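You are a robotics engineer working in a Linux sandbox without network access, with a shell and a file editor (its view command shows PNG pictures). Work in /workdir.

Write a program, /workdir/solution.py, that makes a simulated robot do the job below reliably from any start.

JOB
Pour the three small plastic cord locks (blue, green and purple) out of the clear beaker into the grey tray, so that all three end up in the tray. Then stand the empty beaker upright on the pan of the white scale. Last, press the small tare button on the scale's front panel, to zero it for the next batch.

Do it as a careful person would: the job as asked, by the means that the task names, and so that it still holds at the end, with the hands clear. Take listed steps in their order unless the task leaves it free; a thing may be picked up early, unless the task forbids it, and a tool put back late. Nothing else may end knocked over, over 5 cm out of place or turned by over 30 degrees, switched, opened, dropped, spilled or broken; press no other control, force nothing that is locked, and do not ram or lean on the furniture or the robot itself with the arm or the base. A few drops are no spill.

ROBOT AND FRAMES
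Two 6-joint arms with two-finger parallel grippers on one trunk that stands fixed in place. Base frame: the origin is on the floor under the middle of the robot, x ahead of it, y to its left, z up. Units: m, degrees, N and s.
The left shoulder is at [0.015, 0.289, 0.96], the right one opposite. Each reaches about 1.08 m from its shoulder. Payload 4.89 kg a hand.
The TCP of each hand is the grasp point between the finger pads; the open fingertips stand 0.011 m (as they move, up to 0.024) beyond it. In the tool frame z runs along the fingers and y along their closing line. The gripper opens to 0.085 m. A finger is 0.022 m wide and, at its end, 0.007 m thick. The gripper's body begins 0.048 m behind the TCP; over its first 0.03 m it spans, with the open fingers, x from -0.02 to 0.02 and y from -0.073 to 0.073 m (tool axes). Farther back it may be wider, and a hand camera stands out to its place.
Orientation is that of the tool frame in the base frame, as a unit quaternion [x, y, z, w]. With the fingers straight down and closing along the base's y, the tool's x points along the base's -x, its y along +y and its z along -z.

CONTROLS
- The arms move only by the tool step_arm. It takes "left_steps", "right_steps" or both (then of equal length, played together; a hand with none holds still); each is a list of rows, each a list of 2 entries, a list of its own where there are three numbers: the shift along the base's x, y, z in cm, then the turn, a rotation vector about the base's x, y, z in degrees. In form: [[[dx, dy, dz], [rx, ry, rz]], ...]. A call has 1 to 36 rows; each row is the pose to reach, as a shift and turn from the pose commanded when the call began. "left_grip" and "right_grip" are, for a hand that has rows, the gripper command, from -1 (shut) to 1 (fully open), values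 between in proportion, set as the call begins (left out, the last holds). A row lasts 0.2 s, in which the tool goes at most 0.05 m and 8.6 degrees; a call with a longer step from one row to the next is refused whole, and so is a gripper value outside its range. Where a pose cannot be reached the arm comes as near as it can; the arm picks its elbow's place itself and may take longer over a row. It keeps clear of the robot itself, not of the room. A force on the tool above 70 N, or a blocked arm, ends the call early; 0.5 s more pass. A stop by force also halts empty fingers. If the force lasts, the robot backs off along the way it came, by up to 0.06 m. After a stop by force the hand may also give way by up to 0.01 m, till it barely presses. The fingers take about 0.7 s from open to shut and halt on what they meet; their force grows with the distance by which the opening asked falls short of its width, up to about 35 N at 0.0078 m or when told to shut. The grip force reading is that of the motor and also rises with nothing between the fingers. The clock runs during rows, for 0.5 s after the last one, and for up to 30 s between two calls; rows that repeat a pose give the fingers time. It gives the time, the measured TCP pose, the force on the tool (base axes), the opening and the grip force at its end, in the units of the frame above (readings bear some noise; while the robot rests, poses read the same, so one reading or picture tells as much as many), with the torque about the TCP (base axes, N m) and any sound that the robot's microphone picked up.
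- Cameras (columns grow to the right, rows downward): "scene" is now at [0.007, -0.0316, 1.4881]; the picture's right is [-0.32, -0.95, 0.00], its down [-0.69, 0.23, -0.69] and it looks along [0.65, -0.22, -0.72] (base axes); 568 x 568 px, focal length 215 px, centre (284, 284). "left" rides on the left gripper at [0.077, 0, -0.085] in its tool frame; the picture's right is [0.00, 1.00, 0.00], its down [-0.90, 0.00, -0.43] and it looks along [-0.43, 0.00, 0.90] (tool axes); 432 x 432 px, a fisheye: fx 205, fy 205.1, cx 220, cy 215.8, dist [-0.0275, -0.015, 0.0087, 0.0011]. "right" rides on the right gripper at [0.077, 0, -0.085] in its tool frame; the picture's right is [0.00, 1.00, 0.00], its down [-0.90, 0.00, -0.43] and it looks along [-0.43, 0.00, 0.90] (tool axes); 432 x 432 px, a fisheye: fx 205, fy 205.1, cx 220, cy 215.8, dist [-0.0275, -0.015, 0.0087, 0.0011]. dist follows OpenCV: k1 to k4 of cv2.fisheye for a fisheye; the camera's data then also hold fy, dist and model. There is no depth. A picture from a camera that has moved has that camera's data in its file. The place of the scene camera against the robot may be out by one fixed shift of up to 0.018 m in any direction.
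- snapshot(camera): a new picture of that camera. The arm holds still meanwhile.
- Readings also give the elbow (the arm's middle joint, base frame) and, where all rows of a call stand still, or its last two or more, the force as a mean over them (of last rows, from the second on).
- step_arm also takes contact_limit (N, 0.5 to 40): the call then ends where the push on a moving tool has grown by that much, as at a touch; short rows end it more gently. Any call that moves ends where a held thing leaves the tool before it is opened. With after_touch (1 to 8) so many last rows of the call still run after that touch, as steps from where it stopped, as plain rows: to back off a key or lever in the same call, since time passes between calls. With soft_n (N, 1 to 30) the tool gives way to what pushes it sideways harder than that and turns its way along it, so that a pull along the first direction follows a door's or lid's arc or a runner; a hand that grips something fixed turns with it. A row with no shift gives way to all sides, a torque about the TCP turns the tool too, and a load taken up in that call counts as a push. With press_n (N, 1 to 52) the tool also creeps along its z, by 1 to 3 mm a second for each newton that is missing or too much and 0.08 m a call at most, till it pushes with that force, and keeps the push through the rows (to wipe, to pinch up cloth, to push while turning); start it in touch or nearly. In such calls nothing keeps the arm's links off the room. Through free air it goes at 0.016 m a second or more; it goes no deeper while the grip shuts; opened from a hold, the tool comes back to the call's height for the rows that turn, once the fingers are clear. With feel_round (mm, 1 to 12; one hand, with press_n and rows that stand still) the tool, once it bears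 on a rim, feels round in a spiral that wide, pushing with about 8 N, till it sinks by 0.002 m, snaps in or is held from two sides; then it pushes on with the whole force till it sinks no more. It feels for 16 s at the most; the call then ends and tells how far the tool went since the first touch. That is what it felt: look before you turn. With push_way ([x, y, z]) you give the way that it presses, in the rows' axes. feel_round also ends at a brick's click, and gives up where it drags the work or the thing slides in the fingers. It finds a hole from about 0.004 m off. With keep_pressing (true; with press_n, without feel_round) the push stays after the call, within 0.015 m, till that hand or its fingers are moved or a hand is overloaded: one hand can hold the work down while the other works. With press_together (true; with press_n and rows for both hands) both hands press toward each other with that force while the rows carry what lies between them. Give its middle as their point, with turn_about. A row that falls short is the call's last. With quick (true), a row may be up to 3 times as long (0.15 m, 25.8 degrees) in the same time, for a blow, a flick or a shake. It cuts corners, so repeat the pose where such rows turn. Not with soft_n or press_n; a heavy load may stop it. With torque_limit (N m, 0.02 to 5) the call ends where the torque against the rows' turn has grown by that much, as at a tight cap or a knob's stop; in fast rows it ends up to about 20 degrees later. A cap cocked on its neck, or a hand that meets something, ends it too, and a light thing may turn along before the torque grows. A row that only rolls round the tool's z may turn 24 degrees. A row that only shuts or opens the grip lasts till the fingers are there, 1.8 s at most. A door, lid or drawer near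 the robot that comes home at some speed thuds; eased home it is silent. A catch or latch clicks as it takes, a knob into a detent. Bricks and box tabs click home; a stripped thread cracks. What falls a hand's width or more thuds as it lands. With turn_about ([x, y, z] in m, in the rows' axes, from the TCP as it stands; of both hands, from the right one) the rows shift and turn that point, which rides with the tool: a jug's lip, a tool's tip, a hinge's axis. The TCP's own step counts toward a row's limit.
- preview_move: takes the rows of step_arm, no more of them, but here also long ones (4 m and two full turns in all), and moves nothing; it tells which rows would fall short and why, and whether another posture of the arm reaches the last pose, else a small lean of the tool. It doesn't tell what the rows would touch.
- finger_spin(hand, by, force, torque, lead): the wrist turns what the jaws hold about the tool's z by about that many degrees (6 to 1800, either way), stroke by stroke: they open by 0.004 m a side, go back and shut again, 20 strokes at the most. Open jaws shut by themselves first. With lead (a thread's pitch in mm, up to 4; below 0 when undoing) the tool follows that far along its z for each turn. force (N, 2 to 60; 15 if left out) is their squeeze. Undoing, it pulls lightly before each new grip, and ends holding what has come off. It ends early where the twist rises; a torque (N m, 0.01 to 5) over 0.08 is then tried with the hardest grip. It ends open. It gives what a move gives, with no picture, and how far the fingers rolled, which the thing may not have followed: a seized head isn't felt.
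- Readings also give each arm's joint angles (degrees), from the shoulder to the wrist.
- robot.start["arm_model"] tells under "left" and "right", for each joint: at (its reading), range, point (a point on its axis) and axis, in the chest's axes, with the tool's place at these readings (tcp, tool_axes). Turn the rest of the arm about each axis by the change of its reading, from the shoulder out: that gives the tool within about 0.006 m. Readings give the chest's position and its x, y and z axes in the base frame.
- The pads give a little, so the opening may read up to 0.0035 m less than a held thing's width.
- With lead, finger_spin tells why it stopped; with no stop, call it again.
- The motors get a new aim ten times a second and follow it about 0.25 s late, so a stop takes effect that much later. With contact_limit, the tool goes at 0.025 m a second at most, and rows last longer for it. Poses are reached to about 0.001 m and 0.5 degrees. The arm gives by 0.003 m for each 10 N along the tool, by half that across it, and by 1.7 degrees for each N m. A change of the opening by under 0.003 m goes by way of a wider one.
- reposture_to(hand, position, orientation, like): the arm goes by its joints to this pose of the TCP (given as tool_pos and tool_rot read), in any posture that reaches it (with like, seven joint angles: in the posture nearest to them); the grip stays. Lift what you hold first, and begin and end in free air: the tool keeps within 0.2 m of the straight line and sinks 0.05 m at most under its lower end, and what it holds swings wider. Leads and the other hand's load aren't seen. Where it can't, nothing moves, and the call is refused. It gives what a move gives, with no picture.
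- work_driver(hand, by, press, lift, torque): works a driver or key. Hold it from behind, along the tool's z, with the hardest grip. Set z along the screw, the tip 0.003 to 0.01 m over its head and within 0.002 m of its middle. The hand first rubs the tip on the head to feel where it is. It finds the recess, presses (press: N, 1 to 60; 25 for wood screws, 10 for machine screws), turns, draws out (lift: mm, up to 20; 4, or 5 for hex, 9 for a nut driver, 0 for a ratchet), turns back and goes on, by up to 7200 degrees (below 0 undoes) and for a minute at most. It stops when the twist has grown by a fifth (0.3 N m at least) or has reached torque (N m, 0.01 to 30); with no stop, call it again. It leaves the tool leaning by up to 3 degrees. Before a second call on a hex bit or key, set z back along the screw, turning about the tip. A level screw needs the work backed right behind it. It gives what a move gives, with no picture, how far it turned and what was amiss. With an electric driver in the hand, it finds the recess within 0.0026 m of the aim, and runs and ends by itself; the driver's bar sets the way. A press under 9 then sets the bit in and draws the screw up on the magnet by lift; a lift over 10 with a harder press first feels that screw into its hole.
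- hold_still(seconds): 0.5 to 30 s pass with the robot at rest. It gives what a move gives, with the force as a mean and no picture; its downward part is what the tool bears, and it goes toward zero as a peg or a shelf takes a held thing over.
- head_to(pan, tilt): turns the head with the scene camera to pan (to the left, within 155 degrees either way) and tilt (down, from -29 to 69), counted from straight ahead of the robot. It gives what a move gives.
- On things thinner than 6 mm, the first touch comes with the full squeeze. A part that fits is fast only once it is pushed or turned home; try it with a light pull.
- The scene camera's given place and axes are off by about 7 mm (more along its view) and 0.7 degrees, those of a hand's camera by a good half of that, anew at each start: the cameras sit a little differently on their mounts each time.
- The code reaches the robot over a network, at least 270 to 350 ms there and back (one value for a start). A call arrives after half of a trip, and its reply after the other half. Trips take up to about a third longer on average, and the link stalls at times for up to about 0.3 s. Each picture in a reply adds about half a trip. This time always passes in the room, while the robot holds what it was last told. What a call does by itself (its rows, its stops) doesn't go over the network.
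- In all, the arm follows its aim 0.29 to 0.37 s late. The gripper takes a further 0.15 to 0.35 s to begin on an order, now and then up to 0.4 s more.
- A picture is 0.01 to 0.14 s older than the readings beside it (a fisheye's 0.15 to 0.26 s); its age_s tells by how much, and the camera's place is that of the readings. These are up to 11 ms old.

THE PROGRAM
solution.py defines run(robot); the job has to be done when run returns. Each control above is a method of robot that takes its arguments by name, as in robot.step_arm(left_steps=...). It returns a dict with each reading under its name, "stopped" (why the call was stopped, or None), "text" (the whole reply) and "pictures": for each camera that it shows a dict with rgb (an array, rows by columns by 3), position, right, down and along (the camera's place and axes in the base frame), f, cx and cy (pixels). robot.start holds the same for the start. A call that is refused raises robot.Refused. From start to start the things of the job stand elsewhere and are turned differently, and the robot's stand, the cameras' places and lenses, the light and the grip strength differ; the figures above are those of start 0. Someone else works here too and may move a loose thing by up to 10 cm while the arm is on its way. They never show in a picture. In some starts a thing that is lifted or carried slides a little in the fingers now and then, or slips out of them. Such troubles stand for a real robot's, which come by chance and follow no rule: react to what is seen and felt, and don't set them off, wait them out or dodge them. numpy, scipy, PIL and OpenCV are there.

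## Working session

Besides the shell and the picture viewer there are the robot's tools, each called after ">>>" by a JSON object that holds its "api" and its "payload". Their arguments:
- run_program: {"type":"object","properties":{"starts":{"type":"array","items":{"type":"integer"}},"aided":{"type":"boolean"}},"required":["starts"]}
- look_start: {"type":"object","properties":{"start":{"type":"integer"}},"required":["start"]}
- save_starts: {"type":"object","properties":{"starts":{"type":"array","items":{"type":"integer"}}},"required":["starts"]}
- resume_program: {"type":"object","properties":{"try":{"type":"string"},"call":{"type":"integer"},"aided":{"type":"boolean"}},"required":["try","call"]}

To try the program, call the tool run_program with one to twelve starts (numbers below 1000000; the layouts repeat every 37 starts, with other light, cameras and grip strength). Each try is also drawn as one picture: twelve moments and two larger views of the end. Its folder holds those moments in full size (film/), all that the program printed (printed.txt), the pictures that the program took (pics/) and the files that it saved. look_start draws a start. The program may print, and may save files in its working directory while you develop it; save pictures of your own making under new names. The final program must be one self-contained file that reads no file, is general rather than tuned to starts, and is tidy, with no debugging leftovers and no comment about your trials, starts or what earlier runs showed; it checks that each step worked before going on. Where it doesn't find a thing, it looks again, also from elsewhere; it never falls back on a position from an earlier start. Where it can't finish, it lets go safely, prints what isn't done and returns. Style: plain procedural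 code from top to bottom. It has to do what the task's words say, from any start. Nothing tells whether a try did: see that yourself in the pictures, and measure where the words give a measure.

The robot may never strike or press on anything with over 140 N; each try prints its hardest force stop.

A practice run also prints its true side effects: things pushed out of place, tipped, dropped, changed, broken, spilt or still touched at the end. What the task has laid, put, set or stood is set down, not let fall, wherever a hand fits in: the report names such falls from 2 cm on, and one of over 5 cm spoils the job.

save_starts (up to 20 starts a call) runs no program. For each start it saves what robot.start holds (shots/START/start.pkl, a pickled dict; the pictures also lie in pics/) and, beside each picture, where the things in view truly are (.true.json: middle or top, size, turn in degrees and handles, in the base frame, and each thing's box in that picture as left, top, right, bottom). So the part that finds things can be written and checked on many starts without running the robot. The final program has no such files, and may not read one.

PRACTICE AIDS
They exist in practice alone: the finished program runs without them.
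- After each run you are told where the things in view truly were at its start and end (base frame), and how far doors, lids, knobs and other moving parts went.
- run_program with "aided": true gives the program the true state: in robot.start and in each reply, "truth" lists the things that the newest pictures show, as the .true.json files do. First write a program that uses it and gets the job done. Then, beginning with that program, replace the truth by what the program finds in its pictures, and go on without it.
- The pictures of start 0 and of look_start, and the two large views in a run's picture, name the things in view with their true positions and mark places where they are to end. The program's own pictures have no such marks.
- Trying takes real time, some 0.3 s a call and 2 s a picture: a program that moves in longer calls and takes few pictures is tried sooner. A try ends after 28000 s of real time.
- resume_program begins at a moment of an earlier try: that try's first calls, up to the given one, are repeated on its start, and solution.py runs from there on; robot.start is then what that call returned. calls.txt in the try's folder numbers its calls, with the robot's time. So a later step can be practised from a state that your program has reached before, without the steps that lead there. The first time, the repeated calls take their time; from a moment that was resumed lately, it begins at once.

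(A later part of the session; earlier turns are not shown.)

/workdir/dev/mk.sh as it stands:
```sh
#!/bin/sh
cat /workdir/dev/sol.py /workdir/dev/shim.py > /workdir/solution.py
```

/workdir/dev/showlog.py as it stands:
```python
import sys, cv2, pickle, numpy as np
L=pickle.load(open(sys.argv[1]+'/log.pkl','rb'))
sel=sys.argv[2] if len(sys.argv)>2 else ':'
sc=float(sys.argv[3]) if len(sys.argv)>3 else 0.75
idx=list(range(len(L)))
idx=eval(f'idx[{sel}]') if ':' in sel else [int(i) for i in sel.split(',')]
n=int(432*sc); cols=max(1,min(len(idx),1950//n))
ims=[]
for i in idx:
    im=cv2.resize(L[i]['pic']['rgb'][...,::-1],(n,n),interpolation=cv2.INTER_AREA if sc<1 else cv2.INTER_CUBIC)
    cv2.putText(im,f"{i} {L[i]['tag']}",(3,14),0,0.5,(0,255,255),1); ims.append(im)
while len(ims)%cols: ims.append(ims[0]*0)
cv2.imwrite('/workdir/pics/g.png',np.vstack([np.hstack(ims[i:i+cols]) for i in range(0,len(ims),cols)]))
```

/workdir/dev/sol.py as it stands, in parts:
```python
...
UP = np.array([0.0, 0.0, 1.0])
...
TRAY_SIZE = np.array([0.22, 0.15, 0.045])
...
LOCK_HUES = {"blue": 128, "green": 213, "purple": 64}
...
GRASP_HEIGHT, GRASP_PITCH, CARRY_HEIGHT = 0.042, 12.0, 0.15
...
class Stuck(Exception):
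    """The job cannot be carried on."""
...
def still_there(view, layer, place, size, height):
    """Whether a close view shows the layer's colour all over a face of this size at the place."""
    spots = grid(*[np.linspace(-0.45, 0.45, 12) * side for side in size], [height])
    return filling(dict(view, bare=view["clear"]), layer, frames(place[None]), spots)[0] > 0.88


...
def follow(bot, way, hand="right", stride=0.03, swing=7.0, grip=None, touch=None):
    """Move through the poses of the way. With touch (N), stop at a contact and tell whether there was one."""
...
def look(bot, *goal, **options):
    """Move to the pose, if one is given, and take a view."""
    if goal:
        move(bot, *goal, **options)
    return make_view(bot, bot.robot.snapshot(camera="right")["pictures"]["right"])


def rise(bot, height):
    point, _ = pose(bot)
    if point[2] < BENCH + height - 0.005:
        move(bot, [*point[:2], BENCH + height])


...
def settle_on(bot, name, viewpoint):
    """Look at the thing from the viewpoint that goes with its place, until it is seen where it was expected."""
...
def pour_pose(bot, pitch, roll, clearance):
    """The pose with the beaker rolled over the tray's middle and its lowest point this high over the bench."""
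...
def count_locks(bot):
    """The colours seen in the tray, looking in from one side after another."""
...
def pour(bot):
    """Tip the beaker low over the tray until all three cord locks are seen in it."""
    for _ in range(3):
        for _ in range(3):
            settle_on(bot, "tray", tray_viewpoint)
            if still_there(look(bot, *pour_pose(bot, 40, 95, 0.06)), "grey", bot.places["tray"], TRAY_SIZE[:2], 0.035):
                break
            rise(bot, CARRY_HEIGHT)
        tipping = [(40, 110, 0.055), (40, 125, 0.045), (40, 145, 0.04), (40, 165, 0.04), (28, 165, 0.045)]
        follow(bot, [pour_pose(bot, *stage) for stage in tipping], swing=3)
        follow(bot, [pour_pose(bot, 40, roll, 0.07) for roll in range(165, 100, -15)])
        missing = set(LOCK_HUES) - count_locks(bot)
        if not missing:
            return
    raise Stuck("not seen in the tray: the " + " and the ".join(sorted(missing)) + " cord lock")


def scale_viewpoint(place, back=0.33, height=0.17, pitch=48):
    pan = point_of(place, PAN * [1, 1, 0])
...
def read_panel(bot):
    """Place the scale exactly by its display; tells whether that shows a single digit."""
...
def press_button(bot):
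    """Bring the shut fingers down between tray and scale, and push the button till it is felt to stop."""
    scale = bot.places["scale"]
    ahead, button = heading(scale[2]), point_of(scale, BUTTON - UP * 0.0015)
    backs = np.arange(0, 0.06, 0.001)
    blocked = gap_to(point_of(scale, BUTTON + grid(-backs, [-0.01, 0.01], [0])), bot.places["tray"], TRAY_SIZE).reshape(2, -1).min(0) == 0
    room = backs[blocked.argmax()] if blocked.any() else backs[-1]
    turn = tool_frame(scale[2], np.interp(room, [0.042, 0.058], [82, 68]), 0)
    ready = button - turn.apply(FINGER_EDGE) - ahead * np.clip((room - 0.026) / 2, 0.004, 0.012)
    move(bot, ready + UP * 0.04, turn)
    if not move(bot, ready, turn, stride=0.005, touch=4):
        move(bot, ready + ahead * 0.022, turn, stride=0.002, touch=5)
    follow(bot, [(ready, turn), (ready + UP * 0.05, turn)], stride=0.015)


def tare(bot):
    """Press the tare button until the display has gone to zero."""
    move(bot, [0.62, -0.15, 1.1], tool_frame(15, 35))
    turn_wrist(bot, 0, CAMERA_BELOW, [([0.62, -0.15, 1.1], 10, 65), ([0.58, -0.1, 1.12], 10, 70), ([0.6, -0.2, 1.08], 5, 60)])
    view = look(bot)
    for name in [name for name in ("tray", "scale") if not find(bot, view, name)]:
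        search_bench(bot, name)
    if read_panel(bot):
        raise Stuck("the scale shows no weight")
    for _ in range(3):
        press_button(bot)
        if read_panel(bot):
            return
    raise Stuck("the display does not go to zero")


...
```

```bash
cd /workdir && sed -n 8,52p runs/010_start3/notes.txt | cut -c1-260; echo; sed -n 8,90p runs/010_start13/notes.txt | cut -c1-260; python dev/showlog.py runs/010_start13 1:13 0.75
```

```text
    fit scale 0.51 [1.008, -0.099, 8.5] err [3.9, 3.7]
  t12.6 settle_on [0.593, 0.0838, 0.9279] [40.0, 38.0, 0.0, 75.0, -16.0, -113.0, 17.0] gap 0.0852 [-0.1, 0.0, -0.3]   
pic 1 settle:grasp_beaker
    fit beaker 0.76 [0.679, 0.101, 0.0] err [-1.0, 1.5]
  t14.8 grasp_beaker [0.6092, 0.0846, 0.8644] [41.0, 41.0, 0.0, 93.0, 30.0, -118.0, 6.0] gap 0.0852 [0.4, 0.5, 0.8]   
pic 2 grasp_beaker
    fit beaker 0.74 [0.681, 0.1, 0.0] err [0.5, 0.5]
  t17.2 grasp_beaker [0.6812, 0.0987, 0.8413] [38.0, 48.0, 0.0, 82.0, 27.0, -115.0, 6.0] gap 0.0852 [-1.1, -0.1, -0.5]   
  t19.5 set_fingers [0.681, 0.0987, 0.8415] [38.0, 48.0, 0.0, 82.0, 27.0, -115.0, 6.0] gap 0.068 [0.0, 0.8, -0.5]   
  t22.3 pick_up [0.6796, 0.1004, 0.9507] [37.0, 42.0, 0.0, 70.0, -2.0, -114.0, 10.0] gap 0.0003 [-0.7, -0.5, 0.1]  stopped in row 7 (right hand): the held thing left the tool; the commanded pose is now the 
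  t24.2 set_fingers [0.6796, 0.1004, 0.9508] [37.0, 42.0, 0.0, 70.0, -2.0, -114.0, 10.0] gap 0.0853 [-0.1, -0.5, 0.9]   
  t26.7 search_bench [0.5223, -0.02, 1.0786] [36.0, 23.0, 0.0, 72.0, -50.0, -109.0, 24.0] gap 0.0853 [0.1, -1.0, 0.5]   
pic 3 search_bench
MOVED beaker pic 3 search_bench [0.023, 0.007, 0.0] -7.0
    fit beaker 0.89 [0.703, 0.107, 0.0] err [0.0, 0.5]
  t29.5 settle_on [0.6122, 0.0888, 0.9308] [39.0, 39.0, 0.0, 72.0, -18.0, -112.0, 17.0] gap 0.0853 [-0.2, -0.1, -0.4]   
pic 4 settle:grasp_beaker
    fit beaker 0.73 [0.703, 0.105, 0.0] err [0.0, -1.5]
  t31.8 grasp_beaker [0.6358, 0.0902, 0.8622] [40.0, 43.0, 0.0, 89.0, 28.0, -117.0, 6.0] gap 0.0848 [0.4, -0.7, -0.6]   
pic 5 grasp_beaker
    fit beaker 0.74 [0.704, 0.106, 0.0] err [0.5, -0.5]
  t34.2 grasp_beaker [0.7031, 0.1043, 0.8415] [37.0, 50.0, 0.0, 78.0, 25.0, -114.0, 6.0] gap 0.0848 [-0.1, -0.2, 0.0]   
  t36.5 set_fingers [0.703, 0.1042, 0.8418] [37.0, 50.0, 0.0, 78.0, 25.0, -114.0, 6.0] gap 0.0664 [0.2, -0.1, 0.7]   
  t38.9 pick_up [0.7032, 0.1055, 0.9509] [36.0, 44.0, 0.0, 65.0, -4.0, -112.0, 9.0] gap 0.0664 [0.0, 0.0, -0.9]   
pic 6 pick_up
    in hand [0.003, -0.0, -0.0] tilt 10
  t40.7 pick_up [0.7034, 0.1051, 0.9499] [38.0, 50.0, 0.0, 52.0, -22.0, -117.0, 17.0] gap 0.0664 [-0.8, -0.7, 0.1]   
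pic 7 pick_up
    in hand [0.003, 0.0, -0.0] tilt 18
    measure_hold [0.042, 0.0, -10.0]
  t44.8 settle_on [0.6386, -0.1042, 0.961] [19.0, 26.0, 0.0, 85.0, -24.0, -96.0, 91.0] gap 0.0664 [0.0, -0.4, -0.1]   
pic 8 settle:pour
    in hand [0.003, 0.0, -0.0] tilt 78
    fit tray 0.70 [0.709, -0.161, 98.75] err [2.0, 0.0]
  t47.0 pour [0.7069, -0.0814, 0.8963] [19.0, 36.0, 0.0, 80.0, -14.0, -96.0, 100.0] gap 0.0664 [0.0, 0.4, -0.7]   
pic 9 pour
    in hand [0.004, 0.0, -0.0] tilt 86
    still_there True 1.00
  t54.2 pour [0.7292, -0.1482, 0.9038] [12.0, 31.0, 0.0, 93.0, 6.0, -90.0, 165.0] gap 0.0664 [-0.4, 0.1, 0.0]   
  t57.9 pour [0.7168, -0.0874, 0.9091] [18.0, 36.0, 0.0, 78.0, -16.0, -95.0, 109.0] gap 0.0664 [0.1, -0.3, -0.3]   
  t59.5 count_locks [0.636, -0.1043, 0.9594] [19.0, 26.0, 0.0, 86.0, -24.0, -96.0, 91.0] gap 0.0664 [-0.2, -0.2, -1.1]   
pic 10 count_locks
    in hand [0.003, -0.001, -0.0] tilt 78
    fit tray 0.67 [0.709, -0.161, 98.75] err [2.0, 0.0]
    locks_in_tray {'purple', 'blue', 'green'}

    fit scale 0.48 [1.015, -0.051, 9.0] err [10.9, 1.8]
  t12.9 settle_on [0.5943, 0.1289, 0.9299] [44.0, 43.0, 0.0, 66.0, -20.0, -115.0, 19.0] gap 0.0851 [0.9, -0.5, 0.3]   
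pic 1 settle:grasp_beaker
    fit beaker 0.77 [0.681, 0.15, 0.0] err [1.0, 0.5]
  t15.4 grasp_beaker [0.6139, 0.1386, 0.8597] [45.0, 46.0, 0.0, 82.0, 24.0, -122.0, 8.0] gap 0.0851 [0.2, 0.3, -0.6]   
pic 2 grasp_beaker
    fit beaker 0.69 [0.681, 0.149, 0.0] err [0.5, -0.5]
  t17.7 grasp_beaker [0.6794, 0.1468, 0.845] [41.0, 52.0, 0.0, 73.0, 21.0, -118.0, 7.0] gap 0.0851 [0.3, 0.3, -0.5]   
  t19.9 set_fingers [0.6792, 0.1468, 0.8453] [41.0, 52.0, 0.0, 73.0, 21.0, -118.0, 7.0] gap 0.0676 [-0.2, 0.3, -1.2]   
  t22.8 pick_up [0.6802, 0.1468, 0.9495] [40.0, 47.0, 0.0, 61.0, -7.0, -116.0, 12.0] gap 0.0 [-0.8, 0.4, 0.1]  stopped in row 7 (right hand): the held thing left the tool; the commanded pose is now the 
  t24.7 set_fingers [0.6803, 0.1468, 0.9495] [40.0, 47.0, 0.0, 61.0, -7.0, -116.0, 12.0] gap 0.085 [-0.6, 0.7, -0.6]   
  t27.5 search_bench [0.5201, -0.0197, 1.0826] [36.0, 23.0, 0.0, 71.0, -50.0, -109.0, 25.0] gap 0.085 [0.0, 0.9, 0.1]   
pic 3 search_bench
MOVED beaker pic 3 search_bench [-0.002, -0.007, 0.0] -4.0
    fit beaker 0.85 [0.68, 0.141, 0.0] err [2.0, -1.0]
  t30.6 settle_on [0.5938, 0.1204, 0.9256] [43.0, 42.0, 0.0, 68.0, -19.0, -115.0, 19.0] gap 0.085 [-0.3, 0.1, -0.4]   
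pic 4 settle:grasp_beaker
    fit beaker 0.78 [0.679, 0.142, 0.0] err [0.5, 0.0]
  t32.9 grasp_beaker [0.6096, 0.1299, 0.863] [44.0, 45.0, 0.0, 85.0, 25.0, -121.0, 7.0] gap 0.085 [0.1, 0.3, 0.5]   
pic 5 grasp_beaker
    fit beaker 0.71 [0.679, 0.142, 0.0] err [0.5, -0.5]
  t35.4 grasp_beaker [0.6757, 0.1396, 0.8432] [41.0, 52.0, 0.0, 75.0, 23.0, -118.0, 7.0] gap 0.085 [0.1, 0.4, -0.4]   
  t37.6 set_fingers [0.6756, 0.1395, 0.8434] [41.0, 52.0, 0.0, 75.0, 23.0, -118.0, 7.0] gap 0.0663 [-0.1, -0.9, -0.3]   
  t40.0 pick_up [0.6783, 0.1435, 0.9477] [40.0, 46.0, 0.0, 62.0, -6.0, -116.0, 11.0] gap 0.0663 [-0.2, 0.6, -0.7]   
pic 6 pick_up
    in hand [-0.028, -0.0, 0.007] tilt 2
  t41.8 pick_up [0.68, 0.1417, 0.9507] [41.0, 52.0, 0.0, 47.0, -26.0, -120.0, 19.0] gap 0.0663 [0.2, -0.5, -0.2]   
pic 7 pick_up
    in hand [-0.029, -0.0, 0.007] tilt 7
    measure_hold [0.0765, 0.0, -10.0]
  t44.5 set_down [0.6775, 0.1425, 0.9012] [41.0, 47.0, 0.0, 74.0, 20.0, -119.0, 6.0] gap 0.0663 [-0.4, 0.2, 1.2]   
  t46.8 set_down [0.6785, 0.1407, 0.8813] [41.0, 49.0, 0.0, 75.0, 22.0, -118.0, 6.0] gap 0.0663 [0.9, 0.2, 1.1]  stopped in row 7 (right hand): the force on the tool changed by as much as was asked; the  
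  t48.0 set_down [0.6785, 0.1407, 0.8813] [41.0, 49.0, 0.0, 75.0, 22.0, -118.0, 6.0] gap 0.0663 [-0.2, -0.5, 1.9]  stopped in row 3 (right hand): the force on the tool changed by as much as was asked; the  
  t49.8 set_fingers [0.6785, 0.1407, 0.8812] [41.0, 49.0, 0.0, 75.0, 22.0, -118.0, 6.0] gap 0.0851 [-1.1, 0.2, 0.5]   
  t51.8 let_go [0.59, 0.122, 0.9014] [46.0, 40.0, 0.0, 88.0, 27.0, -123.0, 7.0] gap 0.0851 [-0.4, -0.5, 0.4]   
    set_down True
  t52.9 rise [0.5889, 0.1213, 0.9212] [46.0, 38.0, 0.0, 88.0, 24.0, -123.0, 7.0] gap 0.0851 [-0.4, -0.4, -0.4]   
  t54.7 settle_on [0.5905, 0.1224, 0.9291] [43.0, 42.0, 0.0, 68.0, -20.0, -115.0, 19.0] gap 0.0851 [-0.7, -0.3, -0.3]   
pic 8 settle:grasp_beaker
    fit beaker 0.70 [0.695, 0.144, 0.0] err [1.0, -2.0]
  t57.1 grasp_beaker [0.6293, 0.1309, 0.8623] [43.0, 46.0, 0.0, 82.0, 25.0, -120.0, 7.0] gap 0.0851 [-0.4, -0.7, -1.1]   
pic 9 grasp_beaker
    fit beaker 0.67 [0.695, 0.145, 0.0] err [1.0, -1.5]
  t59.4 grasp_beaker [0.6941, 0.1426, 0.8414] [40.0, 53.0, 0.0, 71.0, 21.0, -118.0, 7.0] gap 0.0851 [-0.1, -0.3, -0.1]   
  t61.8 set_fingers [0.6941, 0.1425, 0.8416] [40.0, 53.0, 0.0, 71.0, 21.0, -118.0, 7.0] gap 0.0668 [0.7, -0.7, -0.3]   
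  t64.2 pick_up [0.695, 0.1459, 0.9488] [40.0, 48.0, 0.0, 59.0, -8.0, -116.0, 11.0] gap 0.0668 [0.1, -0.2, -0.7]   
pic 10 pick_up
    in hand [0.004, 0.0, 0.001] tilt 10
  t66.0 pick_up [0.6954, 0.1452, 0.9506] [40.0, 55.0, 0.0, 43.0, -28.0, -119.0, 19.0] gap 0.0668 [-0.3, -0.1, 0.0]   
pic 11 pick_up
    in hand [0.003, -0.001, 0.001] tilt 18
    measure_hold [0.0405, 0.0, -12.0]
  t70.1 settle_on [0.6251, -0.0413, 0.9595] [24.0, 29.0, 0.0, 81.0, -26.0, -95.0, 90.0] gap 0.066 [-0.2, -0.1, 0.2]   
pic 12 settle:pour
    in hand [0.001, -0.0, -0.001] tilt 76
    fit tray 0.62 [0.697, -0.089, 157.5] err [-1.0, -1.0]
  t72.4 pour [0.6879, -0.0063, 0.8982] [25.0, 39.0, 0.0, 75.0, -16.0, -96.0, 100.0] gap 0.066 [0.5, -0.2, -0.2]   
pic 13 pour
    in hand [0.001, 0.0, 0.0] tilt 84
    still_there True 1.00
  t79.5 pour [0.7224, -0.0733, 0.9054] [17.0, 34.0, 0.0, 88.0, 4.0, -90.0, 165.0] gap 0.066 [-0.1, 0.0, -0.2]   
  t83.2 pour [0.6977, -0.0129, 0.908] [24.0, 39.0, 0.0, 74.0, -18.0, -95.0, 110.0] gap 0.066 [-0.7, 0.1, -0.9]   
  t85.0 count_locks [0.6213, -0.0384, 0.9613] [25.0, 28.0, 0.0, 81.0, -26.0, -96.0, 91.0] gap 0.066 [-0.4, -0.6, -0.2]   
pic 14 count_locks
    in hand [0.0, 0.001, -0.0] tilt 76
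    fit tray 0.62 [0.697, -0.089, 157.5] err [-1.0, -1.0]
    locks_in_tray {'purple', 'blue', 'green'}
  t88.9 settle_on [0.6968, -0.1309, 0.9681] [13.0, 31.0, 0.0, 74.0, -32.0, -90.0, -0.0] gap 0.066 [0.8, 0.4, 0.2]   
pic 15 settle:stand_on_scale
    in hand [0.001, 0.0, -0.001] tilt 33
    fit scale 0.48 [1.01, -0.051, 8.0] err [6.0, 1.7]
  t91.5 stand_on_scale [0.8288, -0.0958, 0.9691] [13.0, 38.0, 0.0, 77.0, 10.0, -89.0, -0.0] gap 0.066 [0.5, -0.6, -0.8]   
pic 16 stand_on_scale
    in hand [0.001, 0.0, -0.0] tilt 1
  t93.5 stand_on_scale [0.9093, -0.0775, 0.9709] [13.0, 56.0, 0.0, 36.0, -28.0, -89.0, -0.0] gap 0.066 [-0.4, -0.3, 0.2]   
pic 17 stand_on_scale
    in hand [-0.0, 0.0, -0.0] tilt 15
    measure_hold [0.0435, 0.0, -16.0]
    still_there True 1.00
  t96.0 set_down [0.996, -0.0534, 0.9664] [14.0, 70.0, 0.0, 16.0, -19.0, -89.0, -0.0] gap 0.066 [-0.4, -0.7, -1.1]   
  t100.2 set_down [0.9977, -0.0577, 0.909] [13.0, 70.0, 0.0, 24.0, -11.0, -90.0, 0.0] gap 0.066 [-0.4, -1.4, 0.8]  stopped in row 17 (right hand): the force on the tool changed by as much as was asked; the 
  t101.5 set_down [0.9978, -0.0575, 0.909] [13.0, 70.0, 0.0, 24.0, -11.0, -90.0, 0.0] gap 0.066 [0.0, -0.1, 1.4]  stopped in row 2 (right hand): the force on the tool changed by as much as was asked; the  
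  t103.1 set_fingers [0.9977, -0.0576, 0.9089] [13.0, 70.0, 0.0, 24.0, -11.0, -90.0, 0.0] gap 0.085 [-0.6, 0.2, 0.2]   
```

View /workdir/pics/g.png

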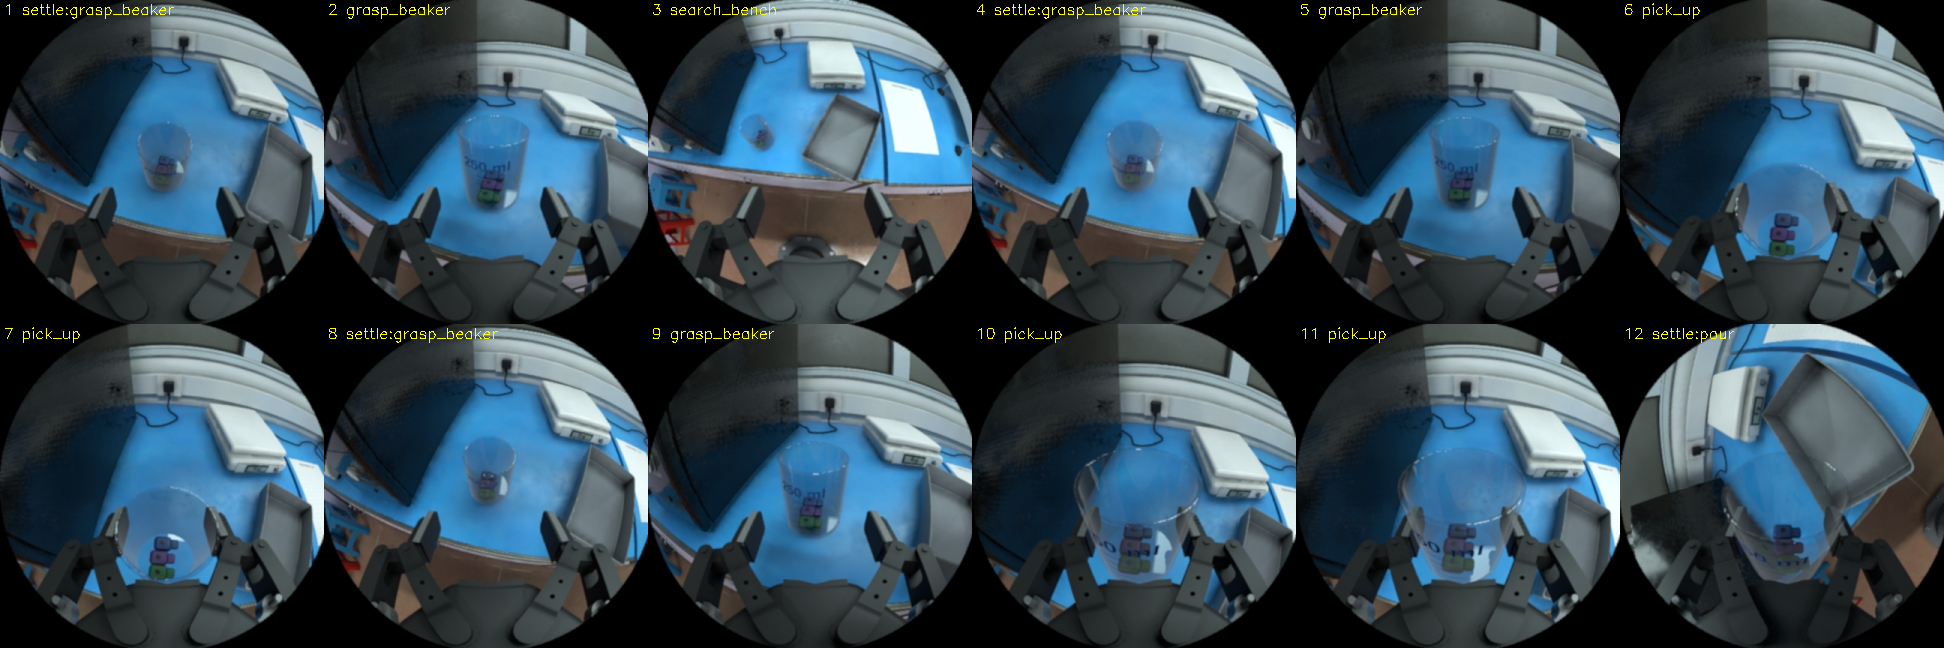

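```bash
cd /workdir && grep -n -i -m5 "heard\|click" runs/010_start13/calls.txt; python - <<'E'
import pickle
L=pickle.load(open('/workdir/runs/010_start13/log.pkl','rb'))
print({k:(v if k!='text' else v[-400:]) for k,v in L[-1]['state'].items()})
E
tail -5 runs/010_start13/calls.txt | cut -c1-300
```

```text
{'stopped': None, 'text': "t_force: [0.1, 0.3, -0.5]\nright_moment: [0.0, 0.02, 0.01]\nright_finger_gap: 0.0\nright_grasp_force: 24.4\nright_joint angles: [12.9, 46.3, 0.0, 70.7, 146.9, 92.0, 3.8]\nright_elbow: [0.359, -0.3434, 1.2539]\nright joints allow a turn about the tool's z of: [170.0, -170.0]\nchest position: [-0.0001, -0.0, 0.9599]\nchest axes: [[1.0, 0.0, 0.0], [0.0, 1.0, 0.0], [0.0, 0.0, 1.0]]\nhead pan, tilt: [6.7, 48.8]", 't': 130.3, 'left_tool_pos': [0.3319, 0.3602, 1.2001], 'left_tool_rot': [0.0, 1.0, 0.0, 0.0], 'left_contact_force': [0.6, 0.5, 0.2], 'left_moment': [0.01, -0.02, 0.02], 'left_finger_gap': 0.0851, 'left_grasp_force': 0.2, 'left_joint angles': [-16.4, -32.5, 0.0, 104.1, 71.6, 90.0, -16.4], 'left_elbow': [-0.1563, 0.3461, 1.3175], 'right_tool_pos': [0.8735, -0.104, 0.9153], 'right_tool_rot': [-0.072, 0.963, 0.021, 0.257], 'right_contact_force': [0.1, 0.3, -0.5], 'right_moment': [0.0, 0.02, 0.01], 'right_finger_gap': 0.0, 'right_grasp_force': 24.4, 'right_joint angles': [12.9, 46.3, 0.0, 70.7, 146.9, 92.0, 3.8], 'right_elbow': [0.359, -0.3434, 1.2539], "right joints allow a turn about the tool's z of": [170.0, -170.0], 'chest position': [-0.0001, -0.0, 0.9599], 'chest axes': [[1.0, 0.0, 0.0], [0.0, 1.0, 0.0], [0.0, 0.0, 1.0]], 'head pan, tilt': [6.7, 48.8]}
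70 128.9 s step_arm
71 130.3 s step_arm
72 130.6 s snapshot
73 132.2 s step_arm
74 135.1 s step_arm
```

```bash
cd /workdir && cp dev/sol.py dev/sol_v1.py && python - <<'E'
p='dev/sol.py'; s=open(p).read()
def rep(a,b):
    global s
    assert s.count(a)==1,a
    s=s.replace(a,b)
rep('''    for _ in range(3):
        for _ in range(3):
            settle_on(bot, "tray", tray_viewpoint)
            if still_there(look(bot, *pour_pose(bot, 40, 95, 0.06)), "grey", bot.places["tray"], TRAY_SIZE[:2], 0.035):
                break
            rise(bot, CARRY_HEIGHT)
        tipping''','''    missing = set(LOCK_HUES)
    for _ in range(5):
        settle_on(bot, "tray", tray_viewpoint)
        if not still_there(look(bot, *pour_pose(bot, 40, 95, 0.06)), "grey", bot.places["tray"], TRAY_SIZE[:2], 0.035):
            rise(bot, CARRY_HEIGHT)
            continue
        tipping''')
rep('''        missing = set(LOCK_HUES) - count_locks(bot)
''','''        missing -= count_locks(bot)
''')
rep('''    """Bring the shut fingers down between tray and scale, and push the button till it is felt to stop."""''',
    '''    """Bring the shut fingers down between tray and scale, and push the button. Tells whether it clicked."""''')
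rep('''    follow(bot, [(ready, turn), (ready + UP * 0.05, turn)], stride=0.015)
''','''    clicked = "click" in (bot.now.get("heard") or "")
    follow(bot, [(ready, turn), (ready + UP * 0.05, turn)], stride=0.015)
    return clicked
''')
rep('''    if read_panel(bot):
        raise Stuck("the scale shows no weight")
    for _ in range(3):
        press_button(bot)
        if read_panel(bot):
            return
''','''    showed_weight = not read_panel(bot)
    for _ in range(3):
        clicked = press_button(bot)
        if read_panel(bot) and (clicked or showed_weight):
            return
''')
open(p,'w').write(s)
E
sh dev/mk.sh
```

```text
(no output)
```

>>> {"api": "run_program", "payload": {"starts": [101,102,103,104,105,106,107,108,109,110,111,112], "aided": true}}

```text
start 101: the program ran to its end; ended at 98 s after 48 calls; force stops 0; side effects: none; picture: runs/011_start101/film.png
truly, at the start (base frame, m): beaker middle [0.58, 0.199, 0.845], turned -90.0 degrees; sample tray middle [0.59, -0.055, 0.823], turned 110.0 degrees; cord lock middle [0.562, 0.2, 0.809], turned -92.0 degrees; cord lock middle [0.58, 0.2, 0.809], turned -90.0 degrees; cord lock middle [0.598, 0.2, 0.809], turned -88.0 degrees; parts scale pan top [0.909, -0.002, 0.864], turned -82.0 degrees; computer power button middle [0.508, 0.368, 0.923], slid to -0.0 (shut 0.0, open 0.003); computer middle [0.738, 0.41, 1.012], turned -90.0 degrees
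truly, at the end (base frame, m): beaker middle [0.882, -0.013, 0.909], turned -90.0 degrees; sample tray middle [0.59, -0.055, 0.823], turned 110.0 degrees; cord lock middle [0.602, -0.149, 0.813], turned -178.0 degrees; cord lock middle [0.575, -0.068, 0.81], turned 167.0 degrees; cord lock middle [0.58, -0.119, 0.813], turned -117.0 degrees; parts scale pan top [0.909, -0.002, 0.864], turned -82.0 degrees; computer power button middle [0.508, 0.368, 0.923], slid to -0.0 (shut 0.0, open 0.003); log sheet middle [0.73, -0.3, 0.8]; computer middle [0.738, 0.41, 1.012], turned -90.0 degrees
truly, parts that move: computer power button slides from 0 (shut) to 3 (open) mm: -0 at the start, -0 to -0 on the way, -0 at the end; parts scale tare button slides from 0 (shut) to 3 (open) mm: -0 at the start, -0 to 2.7 on the way, -0 at the end; computer bench fourth door turns from 0 (shut) to 100 (open) degrees: 0 at the start, 0 to 0 on the way, 0 at the end
Done: the cord locks are in the tray, the beaker stands on the scale and the scale reads zero.
pics 15 cpu 4

start 102: the program ran to its end; ended at 95 s after 48 calls; force stops 0; side effects: none; picture: runs/011_start102/film.png
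truly, at the start (base frame, m): beaker middle [0.63, 0.099, 0.845], turned -90.0 degrees; sample tray middle [0.645, -0.132, 0.823], turned -59.0 degrees; cord lock middle [0.612, 0.1, 0.809], turned -92.0 degrees; cord lock middle [0.63, 0.1, 0.809], turned -90.0 degrees; parts scale pan top [0.959, -0.102, 0.864], turned -82.0 degrees; computer power button middle [0.558, 0.268, 0.923], slid to -0.0 (shut 0.0, open 0.003); computer middle [0.788, 0.31, 1.012], turned -90.0 degrees
truly, at the end (base frame, m): beaker middle [0.938, -0.105, 0.909], turned -90.0 degrees; sample tray middle [0.645, -0.132, 0.823], turned -59.0 degrees; cord lock middle [0.673, -0.22, 0.81], turned 142.0 degrees; cord lock middle [0.605, -0.171, 0.81], turned -125.0 degrees; cord lock middle [0.634, -0.207, 0.81], turned 37.0 degrees; parts scale pan top [0.959, -0.102, 0.864], turned -82.0 degrees; computer power button middle [0.558, 0.268, 0.923], slid to -0.0 (shut 0.0, open 0.003); log sheet middle [0.78, -0.4, 0.8]; pull tester up button middle [0.614, 0.597, 0.954], slid to -0.0 (shut 0.0, open 0.003); pull tester stop button middle [0.594, 0.597, 0.923], slid to -0.0 (shut 0.0, open 0.003)
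truly, parts that move: computer power button slides from 0 (shut) to 3 (open) mm: -0 at the start, -0 to -0 on the way, -0 at the end; pull tester up button slides from 0 (shut) to 3 (open) mm: -0 at the start, -0 to -0 on the way, -0 at the end; pull tester stop button slides from 0 (shut) to 3 (open) mm: -0 at the start, -0 to -0 on the way, -0 at the end; parts scale tare button slides from 0 (shut) to 3 (open) mm: -0 at the start, -0 to 2.6 on the way, -0 at the end; computer bench fourth door turns from 0 (shut) to 100 (open) degrees: 0 at the start, 0 to 0 on the way, 0 at the end
Done: the cord locks are in the tray, the beaker stands on the scale and the scale reads zero.
pics 15 cpu 3

start 103: the program ran to its end; ended at 98 s after 48 calls; force stops 0; side effects: none; picture: runs/011_start103/film.png
truly, at the start (base frame, m): beaker middle [0.58, 0.149, 0.845], turned -90.0 degrees; sample tray middle [0.568, -0.096, 0.823], turned -178.0 degrees; cord lock middle [0.562, 0.15, 0.809], turned -92.0 degrees; cord lock middle [0.58, 0.15, 0.809], turned -90.0 degrees; cord lock middle [0.598, 0.15, 0.809], turned -88.0 degrees; parts scale pan top [0.909, -0.052, 0.864], turned -82.0 degrees; computer power button middle [0.508, 0.318, 0.923], slid to -0.0 (shut 0.0, open 0.003); computer middle [0.738, 0.36, 1.012], turned -90.0 degrees
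truly, at the end (base frame, m): beaker middle [0.89, -0.059, 0.909], turned -88.0 degrees; sample tray middle [0.568, -0.096, 0.823], turned -178.0 degrees; cord lock middle [0.546, -0.153, 0.818], turned -179.0 degrees; cord lock middle [0.583, -0.136, 0.81], turned -90.0 degrees; cord lock middle [0.56, -0.124, 0.813], turned -135.0 degrees; parts scale pan top [0.909, -0.052, 0.864], turned -82.0 degrees; computer power button middle [0.508, 0.318, 0.923], slid to -0.0 (shut 0.0, open 0.003); log sheet middle [0.73, -0.35, 0.8]; computer middle [0.738, 0.36, 1.012], turned -90.0 degrees; pull tester up button middle [0.564, 0.647, 0.954], slid to -0.0 (shut 0.0, open 0.003)
truly, parts that move: computer power button slides from 0 (shut) to 3 (open) mm: -0 at the start, -0 to -0 on the way, -0 at the end; pull tester up button slides from 0 (shut) to 3 (open) mm: -0 at the start, -0 to -0 on the way, -0 at the end; parts scale tare button slides from 0 (shut) to 3 (open) mm: -0 at the start, -0 to 2.7 on the way, -0 at the end; computer bench fourth door turns from 0 (shut) to 100 (open) degrees: 0 at the start, 0 to 0 on the way, 0 at the end
Done: the cord locks are in the tray, the beaker stands on the scale and the scale reads zero.
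pics 15 cpu 4

start 104: the program ran to its end; ended at 94 s after 48 calls; force stops 0; side effects: none; picture: runs/011_start104/film.png
truly, at the start (base frame, m): beaker middle [0.63, 0.199, 0.845], turned -90.0 degrees; sample tray middle [0.695, -0.048, 0.822], turned 80.0 degrees; cord lock middle [0.612, 0.2, 0.809], turned -92.0 degrees; cord lock middle [0.63, 0.2, 0.809], turned -90.0 degrees; cord lock middle [0.648, 0.2, 0.809], turned -88.0 degrees; parts scale pan top [0.959, -0.002, 0.864], turned -82.0 degrees; computer power button middle [0.558, 0.368, 0.923], slid to -0.0 (shut 0.0, open 0.003); computer middle [0.788, 0.41, 1.012], turned -90.0 degrees
truly, at the end (base frame, m): beaker middle [0.939, -0.006, 0.909], turned -90.0 degrees; sample tray middle [0.695, -0.048, 0.822], turned 80.0 degrees; cord lock middle [0.668, -0.096, 0.809], turned 9.0 degrees; cord lock middle [0.712, -0.095, 0.812], turned -59.0 degrees; cord lock middle [0.663, -0.072, 0.809], turned -163.0 degrees; parts scale pan top [0.959, -0.002, 0.864], turned -82.0 degrees; computer power button middle [0.558, 0.368, 0.923], slid to -0.0 (shut 0.0, open 0.003); log sheet middle [0.78, -0.3, 0.8]
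truly, parts that move: computer power button slides from 0 (shut) to 3 (open) mm: -0 at the start, -0 to -0 on the way, -0 at the end; parts scale tare button slides from 0 (shut) to 3 (open) mm: -0 at the start, -0 to 2.5 on the way, -0 at the end; computer bench fourth door turns from 0 (shut) to 100 (open) degrees: 0 at the start, 0 to 0 on the way, 0 at the end
Done: the cord locks are in the tray, the beaker stands on the scale and the scale reads zero.
pics 15 cpu 4

start 105: the program ran to its end; ended at 95 s after 48 calls; force stops 0; side effects: none; picture: runs/011_start105/film.png
truly, at the start (base frame, m): beaker middle [0.68, 0.199, 0.845], turned -90.0 degrees; sample tray middle [0.687, -0.025, 0.823], turned 17.0 degrees; cord lock middle [0.662, 0.2, 0.809], turned -92.0 degrees; cord lock middle [0.68, 0.2, 0.809], turned -90.0 degrees; cord lock middle [0.698, 0.2, 0.809], turned -88.0 degrees; parts scale pan top [1.009, -0.002, 0.864], turned -82.0 degrees; computer power button middle [0.608, 0.368, 0.923], slid to -0.0 (shut 0.0, open 0.003); computer middle [0.838, 0.41, 1.012], turned -90.0 degrees; log sheet middle [0.83, -0.3, 0.8]
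truly, at the end (base frame, m): beaker middle [0.988, -0.013, 0.909], turned -93.0 degrees; sample tray middle [0.687, -0.025, 0.823], turned 17.0 degrees; cord lock middle [0.708, -0.075, 0.813], turned -25.0 degrees; cord lock middle [0.673, -0.055, 0.81], turned 128.0 degrees; cord lock middle [0.665, -0.027, 0.813], turned -140.0 degrees; parts scale pan top [1.009, -0.002, 0.864], turned -82.0 degrees; computer power button middle [0.608, 0.368, 0.923], slid to -0.0 (shut 0.0, open 0.003); log sheet middle [0.83, -0.3, 0.8]
truly, parts that move: computer power button slides from 0 (shut) to 3 (open) mm: -0 at the start, -0 to -0 on the way, -0 at the end; parts scale tare button slides from 0 (shut) to 3 (open) mm: -0 at the start, -0 to 2.6 on the way, -0 at the end; computer bench fourth door turns from 0 (shut) to 100 (open) degrees: 0 at the start, 0 to 0 on the way, 0 at the end
Done: the cord locks are in the tray, the beaker stands on the scale and the scale reads zero.
pics 15 cpu 3

start 106: the program ran to its end; ended at 95 s after 48 calls; force stops 0; side effects: none; picture: runs/011_start106/film.png
truly, at the start (base frame, m): beaker middle [0.63, 0.199, 0.845], turned -90.0 degrees; sample tray middle [0.651, -0.054, 0.822], turned 70.0 degrees; cord lock middle [0.612, 0.2, 0.809], turned -92.0 degrees; cord lock middle [0.63, 0.2, 0.809], turned -90.0 degrees; cord lock middle [0.648, 0.2, 0.809], turned -88.0 degrees; parts scale pan top [0.959, -0.002, 0.864], turned -82.0 degrees; computer power button middle [0.558, 0.368, 0.923], slid to -0.0 (shut 0.0, open 0.003); log sheet middle [0.78, -0.3, 0.8]; computer middle [0.788, 0.41, 1.012], turned -90.0 degrees; zip specimen middle [0.634, -0.73, 1.245], turned -90.0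 degrees
truly, at the end (base frame, m): beaker middle [0.942, -0.007, 0.909], turned -100.0 degrees; sample tray middle [0.651, -0.054, 0.822], turned 70.0 degrees; cord lock middle [0.594, -0.119, 0.809], turned 92.0 degrees; cord lock middle [0.62, -0.137, 0.809], turned 25.0 degrees; cord lock middle [0.647, -0.088, 0.809], turned 27.0 degrees; parts scale pan top [0.959, -0.002, 0.864], turned -82.0 degrees; computer power button middle [0.558, 0.368, 0.923], slid to -0.0 (shut 0.0, open 0.003); log sheet middle [0.78, -0.3, 0.8]
truly, parts that move: computer power button slides from 0 (shut) to 3 (open) mm: -0 at the start, -0 to -0 on the way, -0 at the end; parts scale tare button slides from 0 (shut) to 3 (open) mm: -0 at the start, -0 to 2.6 on the way, -0 at the end; computer bench fourth door turns from 0 (shut) to 100 (open) degrees: 0 at the start, 0 to 0 on the way, 0 at the end
Done: the cord locks are in the tray, the beaker stands on the scale and the scale reads zero.
pics 15 cpu 4

start 107: the program ran to its end; ended at 96 s after 48 calls; force stops 0; side effects: none; picture: runs/011_start107/film.png
truly, at the start (base frame, m): beaker middle [0.63, 0.149, 0.845], turned -90.0 degrees; sample tray middle [0.661, -0.11, 0.822], turned 170.0 degrees; cord lock middle [0.612, 0.15, 0.809], turned -92.0 degrees; cord lock middle [0.63, 0.15, 0.809], turned -90.0 degrees; cord lock middle [0.648, 0.15, 0.809], turned -88.0 degrees; parts scale pan top [0.959, -0.052, 0.864], turned -82.0 degrees; computer power button middle [0.558, 0.318, 0.923], slid to -0.0 (shut 0.0, open 0.003); computer middle [0.788, 0.36, 1.012], turned -90.0 degrees
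truly, at the end (base frame, m): beaker middle [0.939, -0.06, 0.909], turned -89.0 degrees; sample tray middle [0.661, -0.11, 0.822], turned 170.0 degrees; cord lock middle [0.61, -0.157, 0.809], turned 135.0 degrees; cord lock middle [0.641, -0.158, 0.809], turned -99.0 degrees; cord lock middle [0.62, -0.102, 0.812], turned 151.0 degrees; parts scale pan top [0.959, -0.052, 0.864], turned -82.0 degrees; computer power button middle [0.558, 0.318, 0.923], slid to -0.0 (shut 0.0, open 0.003); log sheet middle [0.78, -0.35, 0.8]
truly, parts that move: computer power button slides from 0 (shut) to 3 (open) mm: -0 at the start, -0 to -0 on the way, -0 at the end; parts scale tare button slides from 0 (shut) to 3 (open) mm: -0 at the start, -0 to 2.6 on the way, -0 at the end; computer bench fourth door turns from 0 (shut) to 100 (open) degrees: 0 at the start, 0 to 0 on the way, 0 at the end
Done: the cord locks are in the tray, the beaker stands on the scale and the scale reads zero.
pics 15 cpu 4

start 108: the program ran to its end; ended at 24 s after 13 calls; force stops 0; side effects: none; picture: runs/011_start108/film.png
truly, at the start (base frame, m): beaker middle [0.68, 0.149, 0.845], turned -90.0 degrees; sample tray middle [0.691, -0.085, 0.823], turned 170.0 degrees; cord lock middle [0.662, 0.15, 0.809], turned -92.0 degrees; cord lock middle [0.68, 0.15, 0.809], turned -90.0 degrees; cord lock middle [0.698, 0.15, 0.809], turned -88.0 degrees; parts scale pan top [1.009, -0.052, 0.864], turned -82.0 degrees; computer power button middle [0.608, 0.318, 0.923], slid to -0.0 (shut 0.0, open 0.003); computer middle [0.838, 0.36, 1.012], turned -90.0 degrees
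truly, at the end (base frame, m): beaker middle [0.68, 0.149, 0.845], turned -90.0 degrees; sample tray middle [0.691, -0.085, 0.823], turned 170.0 degrees; cord lock middle [0.662, 0.15, 0.809], turned -92.0 degrees; cord lock middle [0.68, 0.15, 0.809], turned -90.0 degrees; cord lock middle [0.698, 0.15, 0.809], turned -88.0 degrees; parts scale pan top [1.009, -0.052, 0.864], turned -82.0 degrees; computer power button middle [0.608, 0.318, 0.923], slid to -0.0 (shut 0.0, open 0.003); log sheet middle [0.83, -0.35, 0.8]
truly, parts that move: computer power button slides from 0 (shut) to 3 (open) mm: -0 at the start, -0 to -0 on the way, -0 at the end
Not done: pouring the cord locks into the tray, standing the beaker on the scale, taring the scale. Reason: the tray is nowhere to be seen.
pics 5 cpu 3

start 109: the program ran to its end; ended at 92 s after 48 calls; force stops 0; side effects: none; picture: runs/011_start109/film.png
truly, at the start (base frame, m): beaker middle [0.58, 0.149, 0.845], turned -90.0 degrees; sample tray middle [0.579, -0.072, 0.823], turned 63.0 degrees; cord lock middle [0.562, 0.15, 0.809], turned -92.0 degrees; cord lock middle [0.58, 0.15, 0.809], turned -90.0 degrees; cord lock middle [0.598, 0.15, 0.809], turned -88.0 degrees; parts scale pan top [0.909, -0.052, 0.864], turned -82.0 degrees; computer power button middle [0.508, 0.318, 0.923], slid to -0.0 (shut 0.0, open 0.003); computer middle [0.738, 0.36, 1.012], turned -90.0 degrees; log sheet middle [0.73, -0.35, 0.8]
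truly, at the end (base frame, m): beaker middle [0.892, -0.057, 0.909], turned -88.0 degrees; sample tray middle [0.579, -0.072, 0.823], turned 63.0 degrees; cord lock middle [0.563, -0.161, 0.81], turned -106.0 degrees; cord lock middle [0.505, -0.111, 0.81], turned 64.0 degrees; cord lock middle [0.569, -0.083, 0.81], turned 41.0 degrees; parts scale pan top [0.909, -0.052, 0.864], turned -82.0 degrees; computer power button middle [0.508, 0.318, 0.923], slid to -0.0 (shut 0.0, open 0.003); log sheet middle [0.73, -0.35, 0.8]; pull tester up button middle [0.564, 0.647, 0.954], slid to -0.0 (shut 0.0, open 0.003); computer middle [0.738, 0.36, 1.012], turned -90.0 degrees
truly, parts that move: computer power button slides from 0 (shut) to 3 (open) mm: -0 at the start, -0 to -0 on the way, -0 at the end; pull tester up button slides from 0 (shut) to 3 (open) mm: -0 at the start, -0 to -0 on the way, -0 at the end; parts scale tare button slides from 0 (shut) to 3 (open) mm: -0 at the start, -0 to 2.6 on the way, -0 at the end; computer bench fourth door turns from 0 (shut) to 100 (open) degrees: 0 at the start, 0 to 0 on the way, 0 at the end
Done: the cord locks are in the tray, the beaker stands on the scale and the scale reads zero.
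pics 15 cpu 4

start 110: the program ran to its end; ended at 98 s after 48 calls; force stops 0; side effects: none; picture: runs/011_start110/film.png
truly, at the start (base frame, m): beaker middle [0.63, 0.149, 0.845], turned -90.0 degrees; sample tray middle [0.674, -0.104, 0.822], turned 94.0 degrees; cord lock middle [0.612, 0.15, 0.809], turned -92.0 degrees; cord lock middle [0.63, 0.15, 0.809], turned -90.0 degrees; cord lock middle [0.648, 0.15, 0.809], turned -88.0 degrees; parts scale pan top [0.959, -0.052, 0.864], turned -82.0 degrees; computer power button middle [0.558, 0.318, 0.923], slid to -0.0 (shut 0.0, open 0.003); computer middle [0.788, 0.36, 1.012], turned -90.0 degrees
truly, at the end (base frame, m): beaker middle [0.94, -0.055, 0.909], turned -87.0 degrees; sample tray middle [0.674, -0.104, 0.822], turned 94.0 degrees; cord lock middle [0.646, -0.167, 0.809], turned -121.0 degrees; cord lock middle [0.654, -0.114, 0.809], turned 163.0 degrees; parts scale pan top [0.959, -0.052, 0.864], turned -82.0 degrees; computer power button middle [0.558, 0.318, 0.923], slid to -0.0 (shut 0.0, open 0.003); log sheet middle [0.78, -0.35, 0.8]
truly, parts that move: computer power button slides from 0 (shut) to 3 (open) mm: -0 at the start, -0 to -0 on the way, -0 at the end; parts scale tare button slides from 0 (shut) to 3 (open) mm: -0 at the start, -0 to 2.8 on the way, -0 at the end; computer bench fourth door turns from 0 (shut) to 100 (open) degrees: 0 at the start, 0 to 0 on the way, 0 at the end
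Done: the cord locks are in the tray, the beaker stands on the scale and the scale reads zero.
pics 15 cpu 3

start 111: the program ran to its end; ended at 93 s after 48 calls; force stops 0; side effects: none; picture: runs/011_start111/film.png
truly, at the start (base frame, m): beaker middle [0.63, 0.099, 0.845], turned -90.0 degrees; sample tray middle [0.644, -0.137, 0.823], turned -166.0 degrees; cord lock middle [0.612, 0.1, 0.809], turned -92.0 degrees; cord lock middle [0.63, 0.1, 0.809], turned -90.0 degrees; cord lock middle [0.648, 0.1, 0.809], turned -88.0 degrees; parts scale pan top [0.959, -0.102, 0.864], turned -82.0 degrees; computer power button middle [0.558, 0.268, 0.923], slid to -0.0 (shut 0.0, open 0.003); computer middle [0.788, 0.31, 1.012], turned -90.0 degrees
truly, at the end (base frame, m): beaker middle [0.939, -0.103, 0.909], turned -95.0 degrees; sample tray middle [0.644, -0.137, 0.823], turned -166.0 degrees; cord lock middle [0.578, -0.217, 0.81], turned -174.0 degrees; cord lock middle [0.601, -0.146, 0.813], turned 118.0 degrees; cord lock middle [0.618, -0.149, 0.813], turned 114.0 degrees; parts scale pan top [0.959, -0.102, 0.864], turned -82.0 degrees; computer power button middle [0.558, 0.268, 0.923], slid to -0.0 (shut 0.0, open 0.003); log sheet middle [0.78, -0.4, 0.8]; pull tester up button middle [0.614, 0.597, 0.954], slid to -0.0 (shut 0.0, open 0.003)
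truly, parts that move: computer power button slides from 0 (shut) to 3 (open) mm: -0 at the start, -0 to -0 on the way, -0 at the end; pull tester up button slides from 0 (shut) to 3 (open) mm: -0 at the start, -0 to -0 on the way, -0 at the end; parts scale tare button slides from 0 (shut) to 3 (open) mm: -0 at the start, -0 to 2.6 on the way, -0 at the end; computer bench fourth door turns from 0 (shut) to 100 (open) degrees: 0 at the start, 0 to 0 on the way, 0 at the end
Done: the cord locks are in the tray, the beaker stands on the scale and the scale reads zero.
pics 15 cpu 3

start 112: the program ran to its end; ended at 96 s after 48 calls; force stops 0; side effects: none; picture: runs/011_start112/film.png
truly, at the start (base frame, m): beaker middle [0.63, 0.149, 0.845], turned -90.0 degrees; sample tray middle [0.662, -0.095, 0.822], turned -124.0 degrees; cord lock middle [0.612, 0.15, 0.809], turned -92.0 degrees; cord lock middle [0.63, 0.15, 0.809], turned -90.0 degrees; cord lock middle [0.648, 0.15, 0.809], turned -88.0 degrees; parts scale pan top [0.959, -0.052, 0.864], turned -82.0 degrees; computer power button middle [0.558, 0.318, 0.923], slid to -0.0 (shut 0.0, open 0.003); log sheet middle [0.78, -0.35, 0.8]; computer middle [0.788, 0.36, 1.012], turned -90.0 degrees
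truly, at the end (base frame, m): beaker middle [0.941, -0.062, 0.909], turned -91.0 degrees; sample tray middle [0.662, -0.095, 0.822], turned -124.0 degrees; cord lock middle [0.604, -0.164, 0.812], turned -111.0 degrees; cord lock middle [0.605, -0.12, 0.809], turned 110.0 degrees; cord lock middle [0.643, -0.105, 0.809], turned 135.0 degrees; parts scale pan top [0.959, -0.054, 0.864], turned -81.0 degrees; computer power button middle [0.558, 0.318, 0.923], slid to -0.0 (shut 0.0, open 0.003); log sheet middle [0.78, -0.35, 0.8]
truly, parts that move: computer power button slides from 0 (shut) to 3 (open) mm: -0 at the start, -0 to -0 on the way, -0 at the end; parts scale tare button slides from 0 (shut) to 3 (open) mm: -0 at the start, -0 to 2.6 on the way, -0 at the end; computer bench fourth door turns from 0 (shut) to 100 (open) degrees: 0 at the start, 0 to 0 on the way, 0 at the end
Done: the cord locks are in the tray, the beaker stands on the scale and the scale reads zero.
pics 15 cpu 4
```

```bash
cd /workdir; cut -c1-200 runs/011_start108/notes.txt; python dev/showlog.py runs/011_start108 0:4 1.1
```

```text
  t2.2 get_ready [0.5089, -0.2355, 1.151] [6.0, -4.0, 0.0, 92.0, 89.0, 90.0, 6.0] gap 0.085 [-0.1, 0.6, 0.1]   
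  t7.2 turn_wrist [0.5197, -0.0196, 1.0801] [36.0, 23.0, 0.0, 71.0, -50.0, -109.0, 25.0] gap 0.085 [0.1, 0.1, 0.0]   
  t8.3 get_ready [0.5199, -0.0196, 1.0801] [36.0, 23.0, 0.0, 71.0, -50.0, -109.0, 25.0] gap 0.085 [1.1, 0.4, 0.7]   
pic 0 get_ready
    camera_error 1.27 [-0.0067, 0.0053, 0.0008]
    fit beaker 0.72 [0.678, 0.146, 0.0] err [-2.0, -3.5]
    fit tray 0.32 [0.491, -0.463, 88.125] err [-200.0, -378.0]
    fit scale 0.19 [1.01, -0.054, 8.5] err [5.9, -1.3]
  t11.3 search_bench [0.5203, -0.021, 1.0804] [36.0, 23.0, 0.0, 72.0, -50.0, -109.0, 25.0] gap 0.085 [0.7, 0.4, 0.4]   
pic 1 search_bench
    fit tray 0.32 [0.491, -0.467, 88.125] err [-200.0, -382.0]
  t13.9 search_bench [0.4996, 0.1001, 1.0498] [47.0, 35.0, 0.0, 58.0, -52.0, -114.0, 29.0] gap 0.085 [0.3, 0.5, 0.4]   
pic 2 search_bench
    fit tray 0.25 [0.489, -0.293, 90.0] err [-202.0, -208.0]
  t17.5 search_bench [0.5506, -0.1603, 1.0802] [16.0, 8.0, 0.0, 91.0, -36.0, -96.0, 6.0] gap 0.085 [0.3, 0.2, 0.0]   
pic 3 search_bench
    fit tray 0.36 [0.502, 0.152, 90.625] err [-189.0, 237.0]
  t20.5 search_bench [0.6598, 0.0006, 1.0596] [28.0, 32.0, 0.0, 61.0, -40.0, -99.0, 9.0] gap 0.085 [-0.4, -0.2, -0.4]   
pic 4 search_bench
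    fit tray 0.09 [0.994, -0.039, 7.5] err [303.0, 46.0]
  t23.4 withdraw [0.5487, -0.182, 1.0998] [10.0, 3.0, 0.0, 94.0, -35.0, -86.0, -3.0] gap 0.085 [0.1, -0.2, -0.2]   
```

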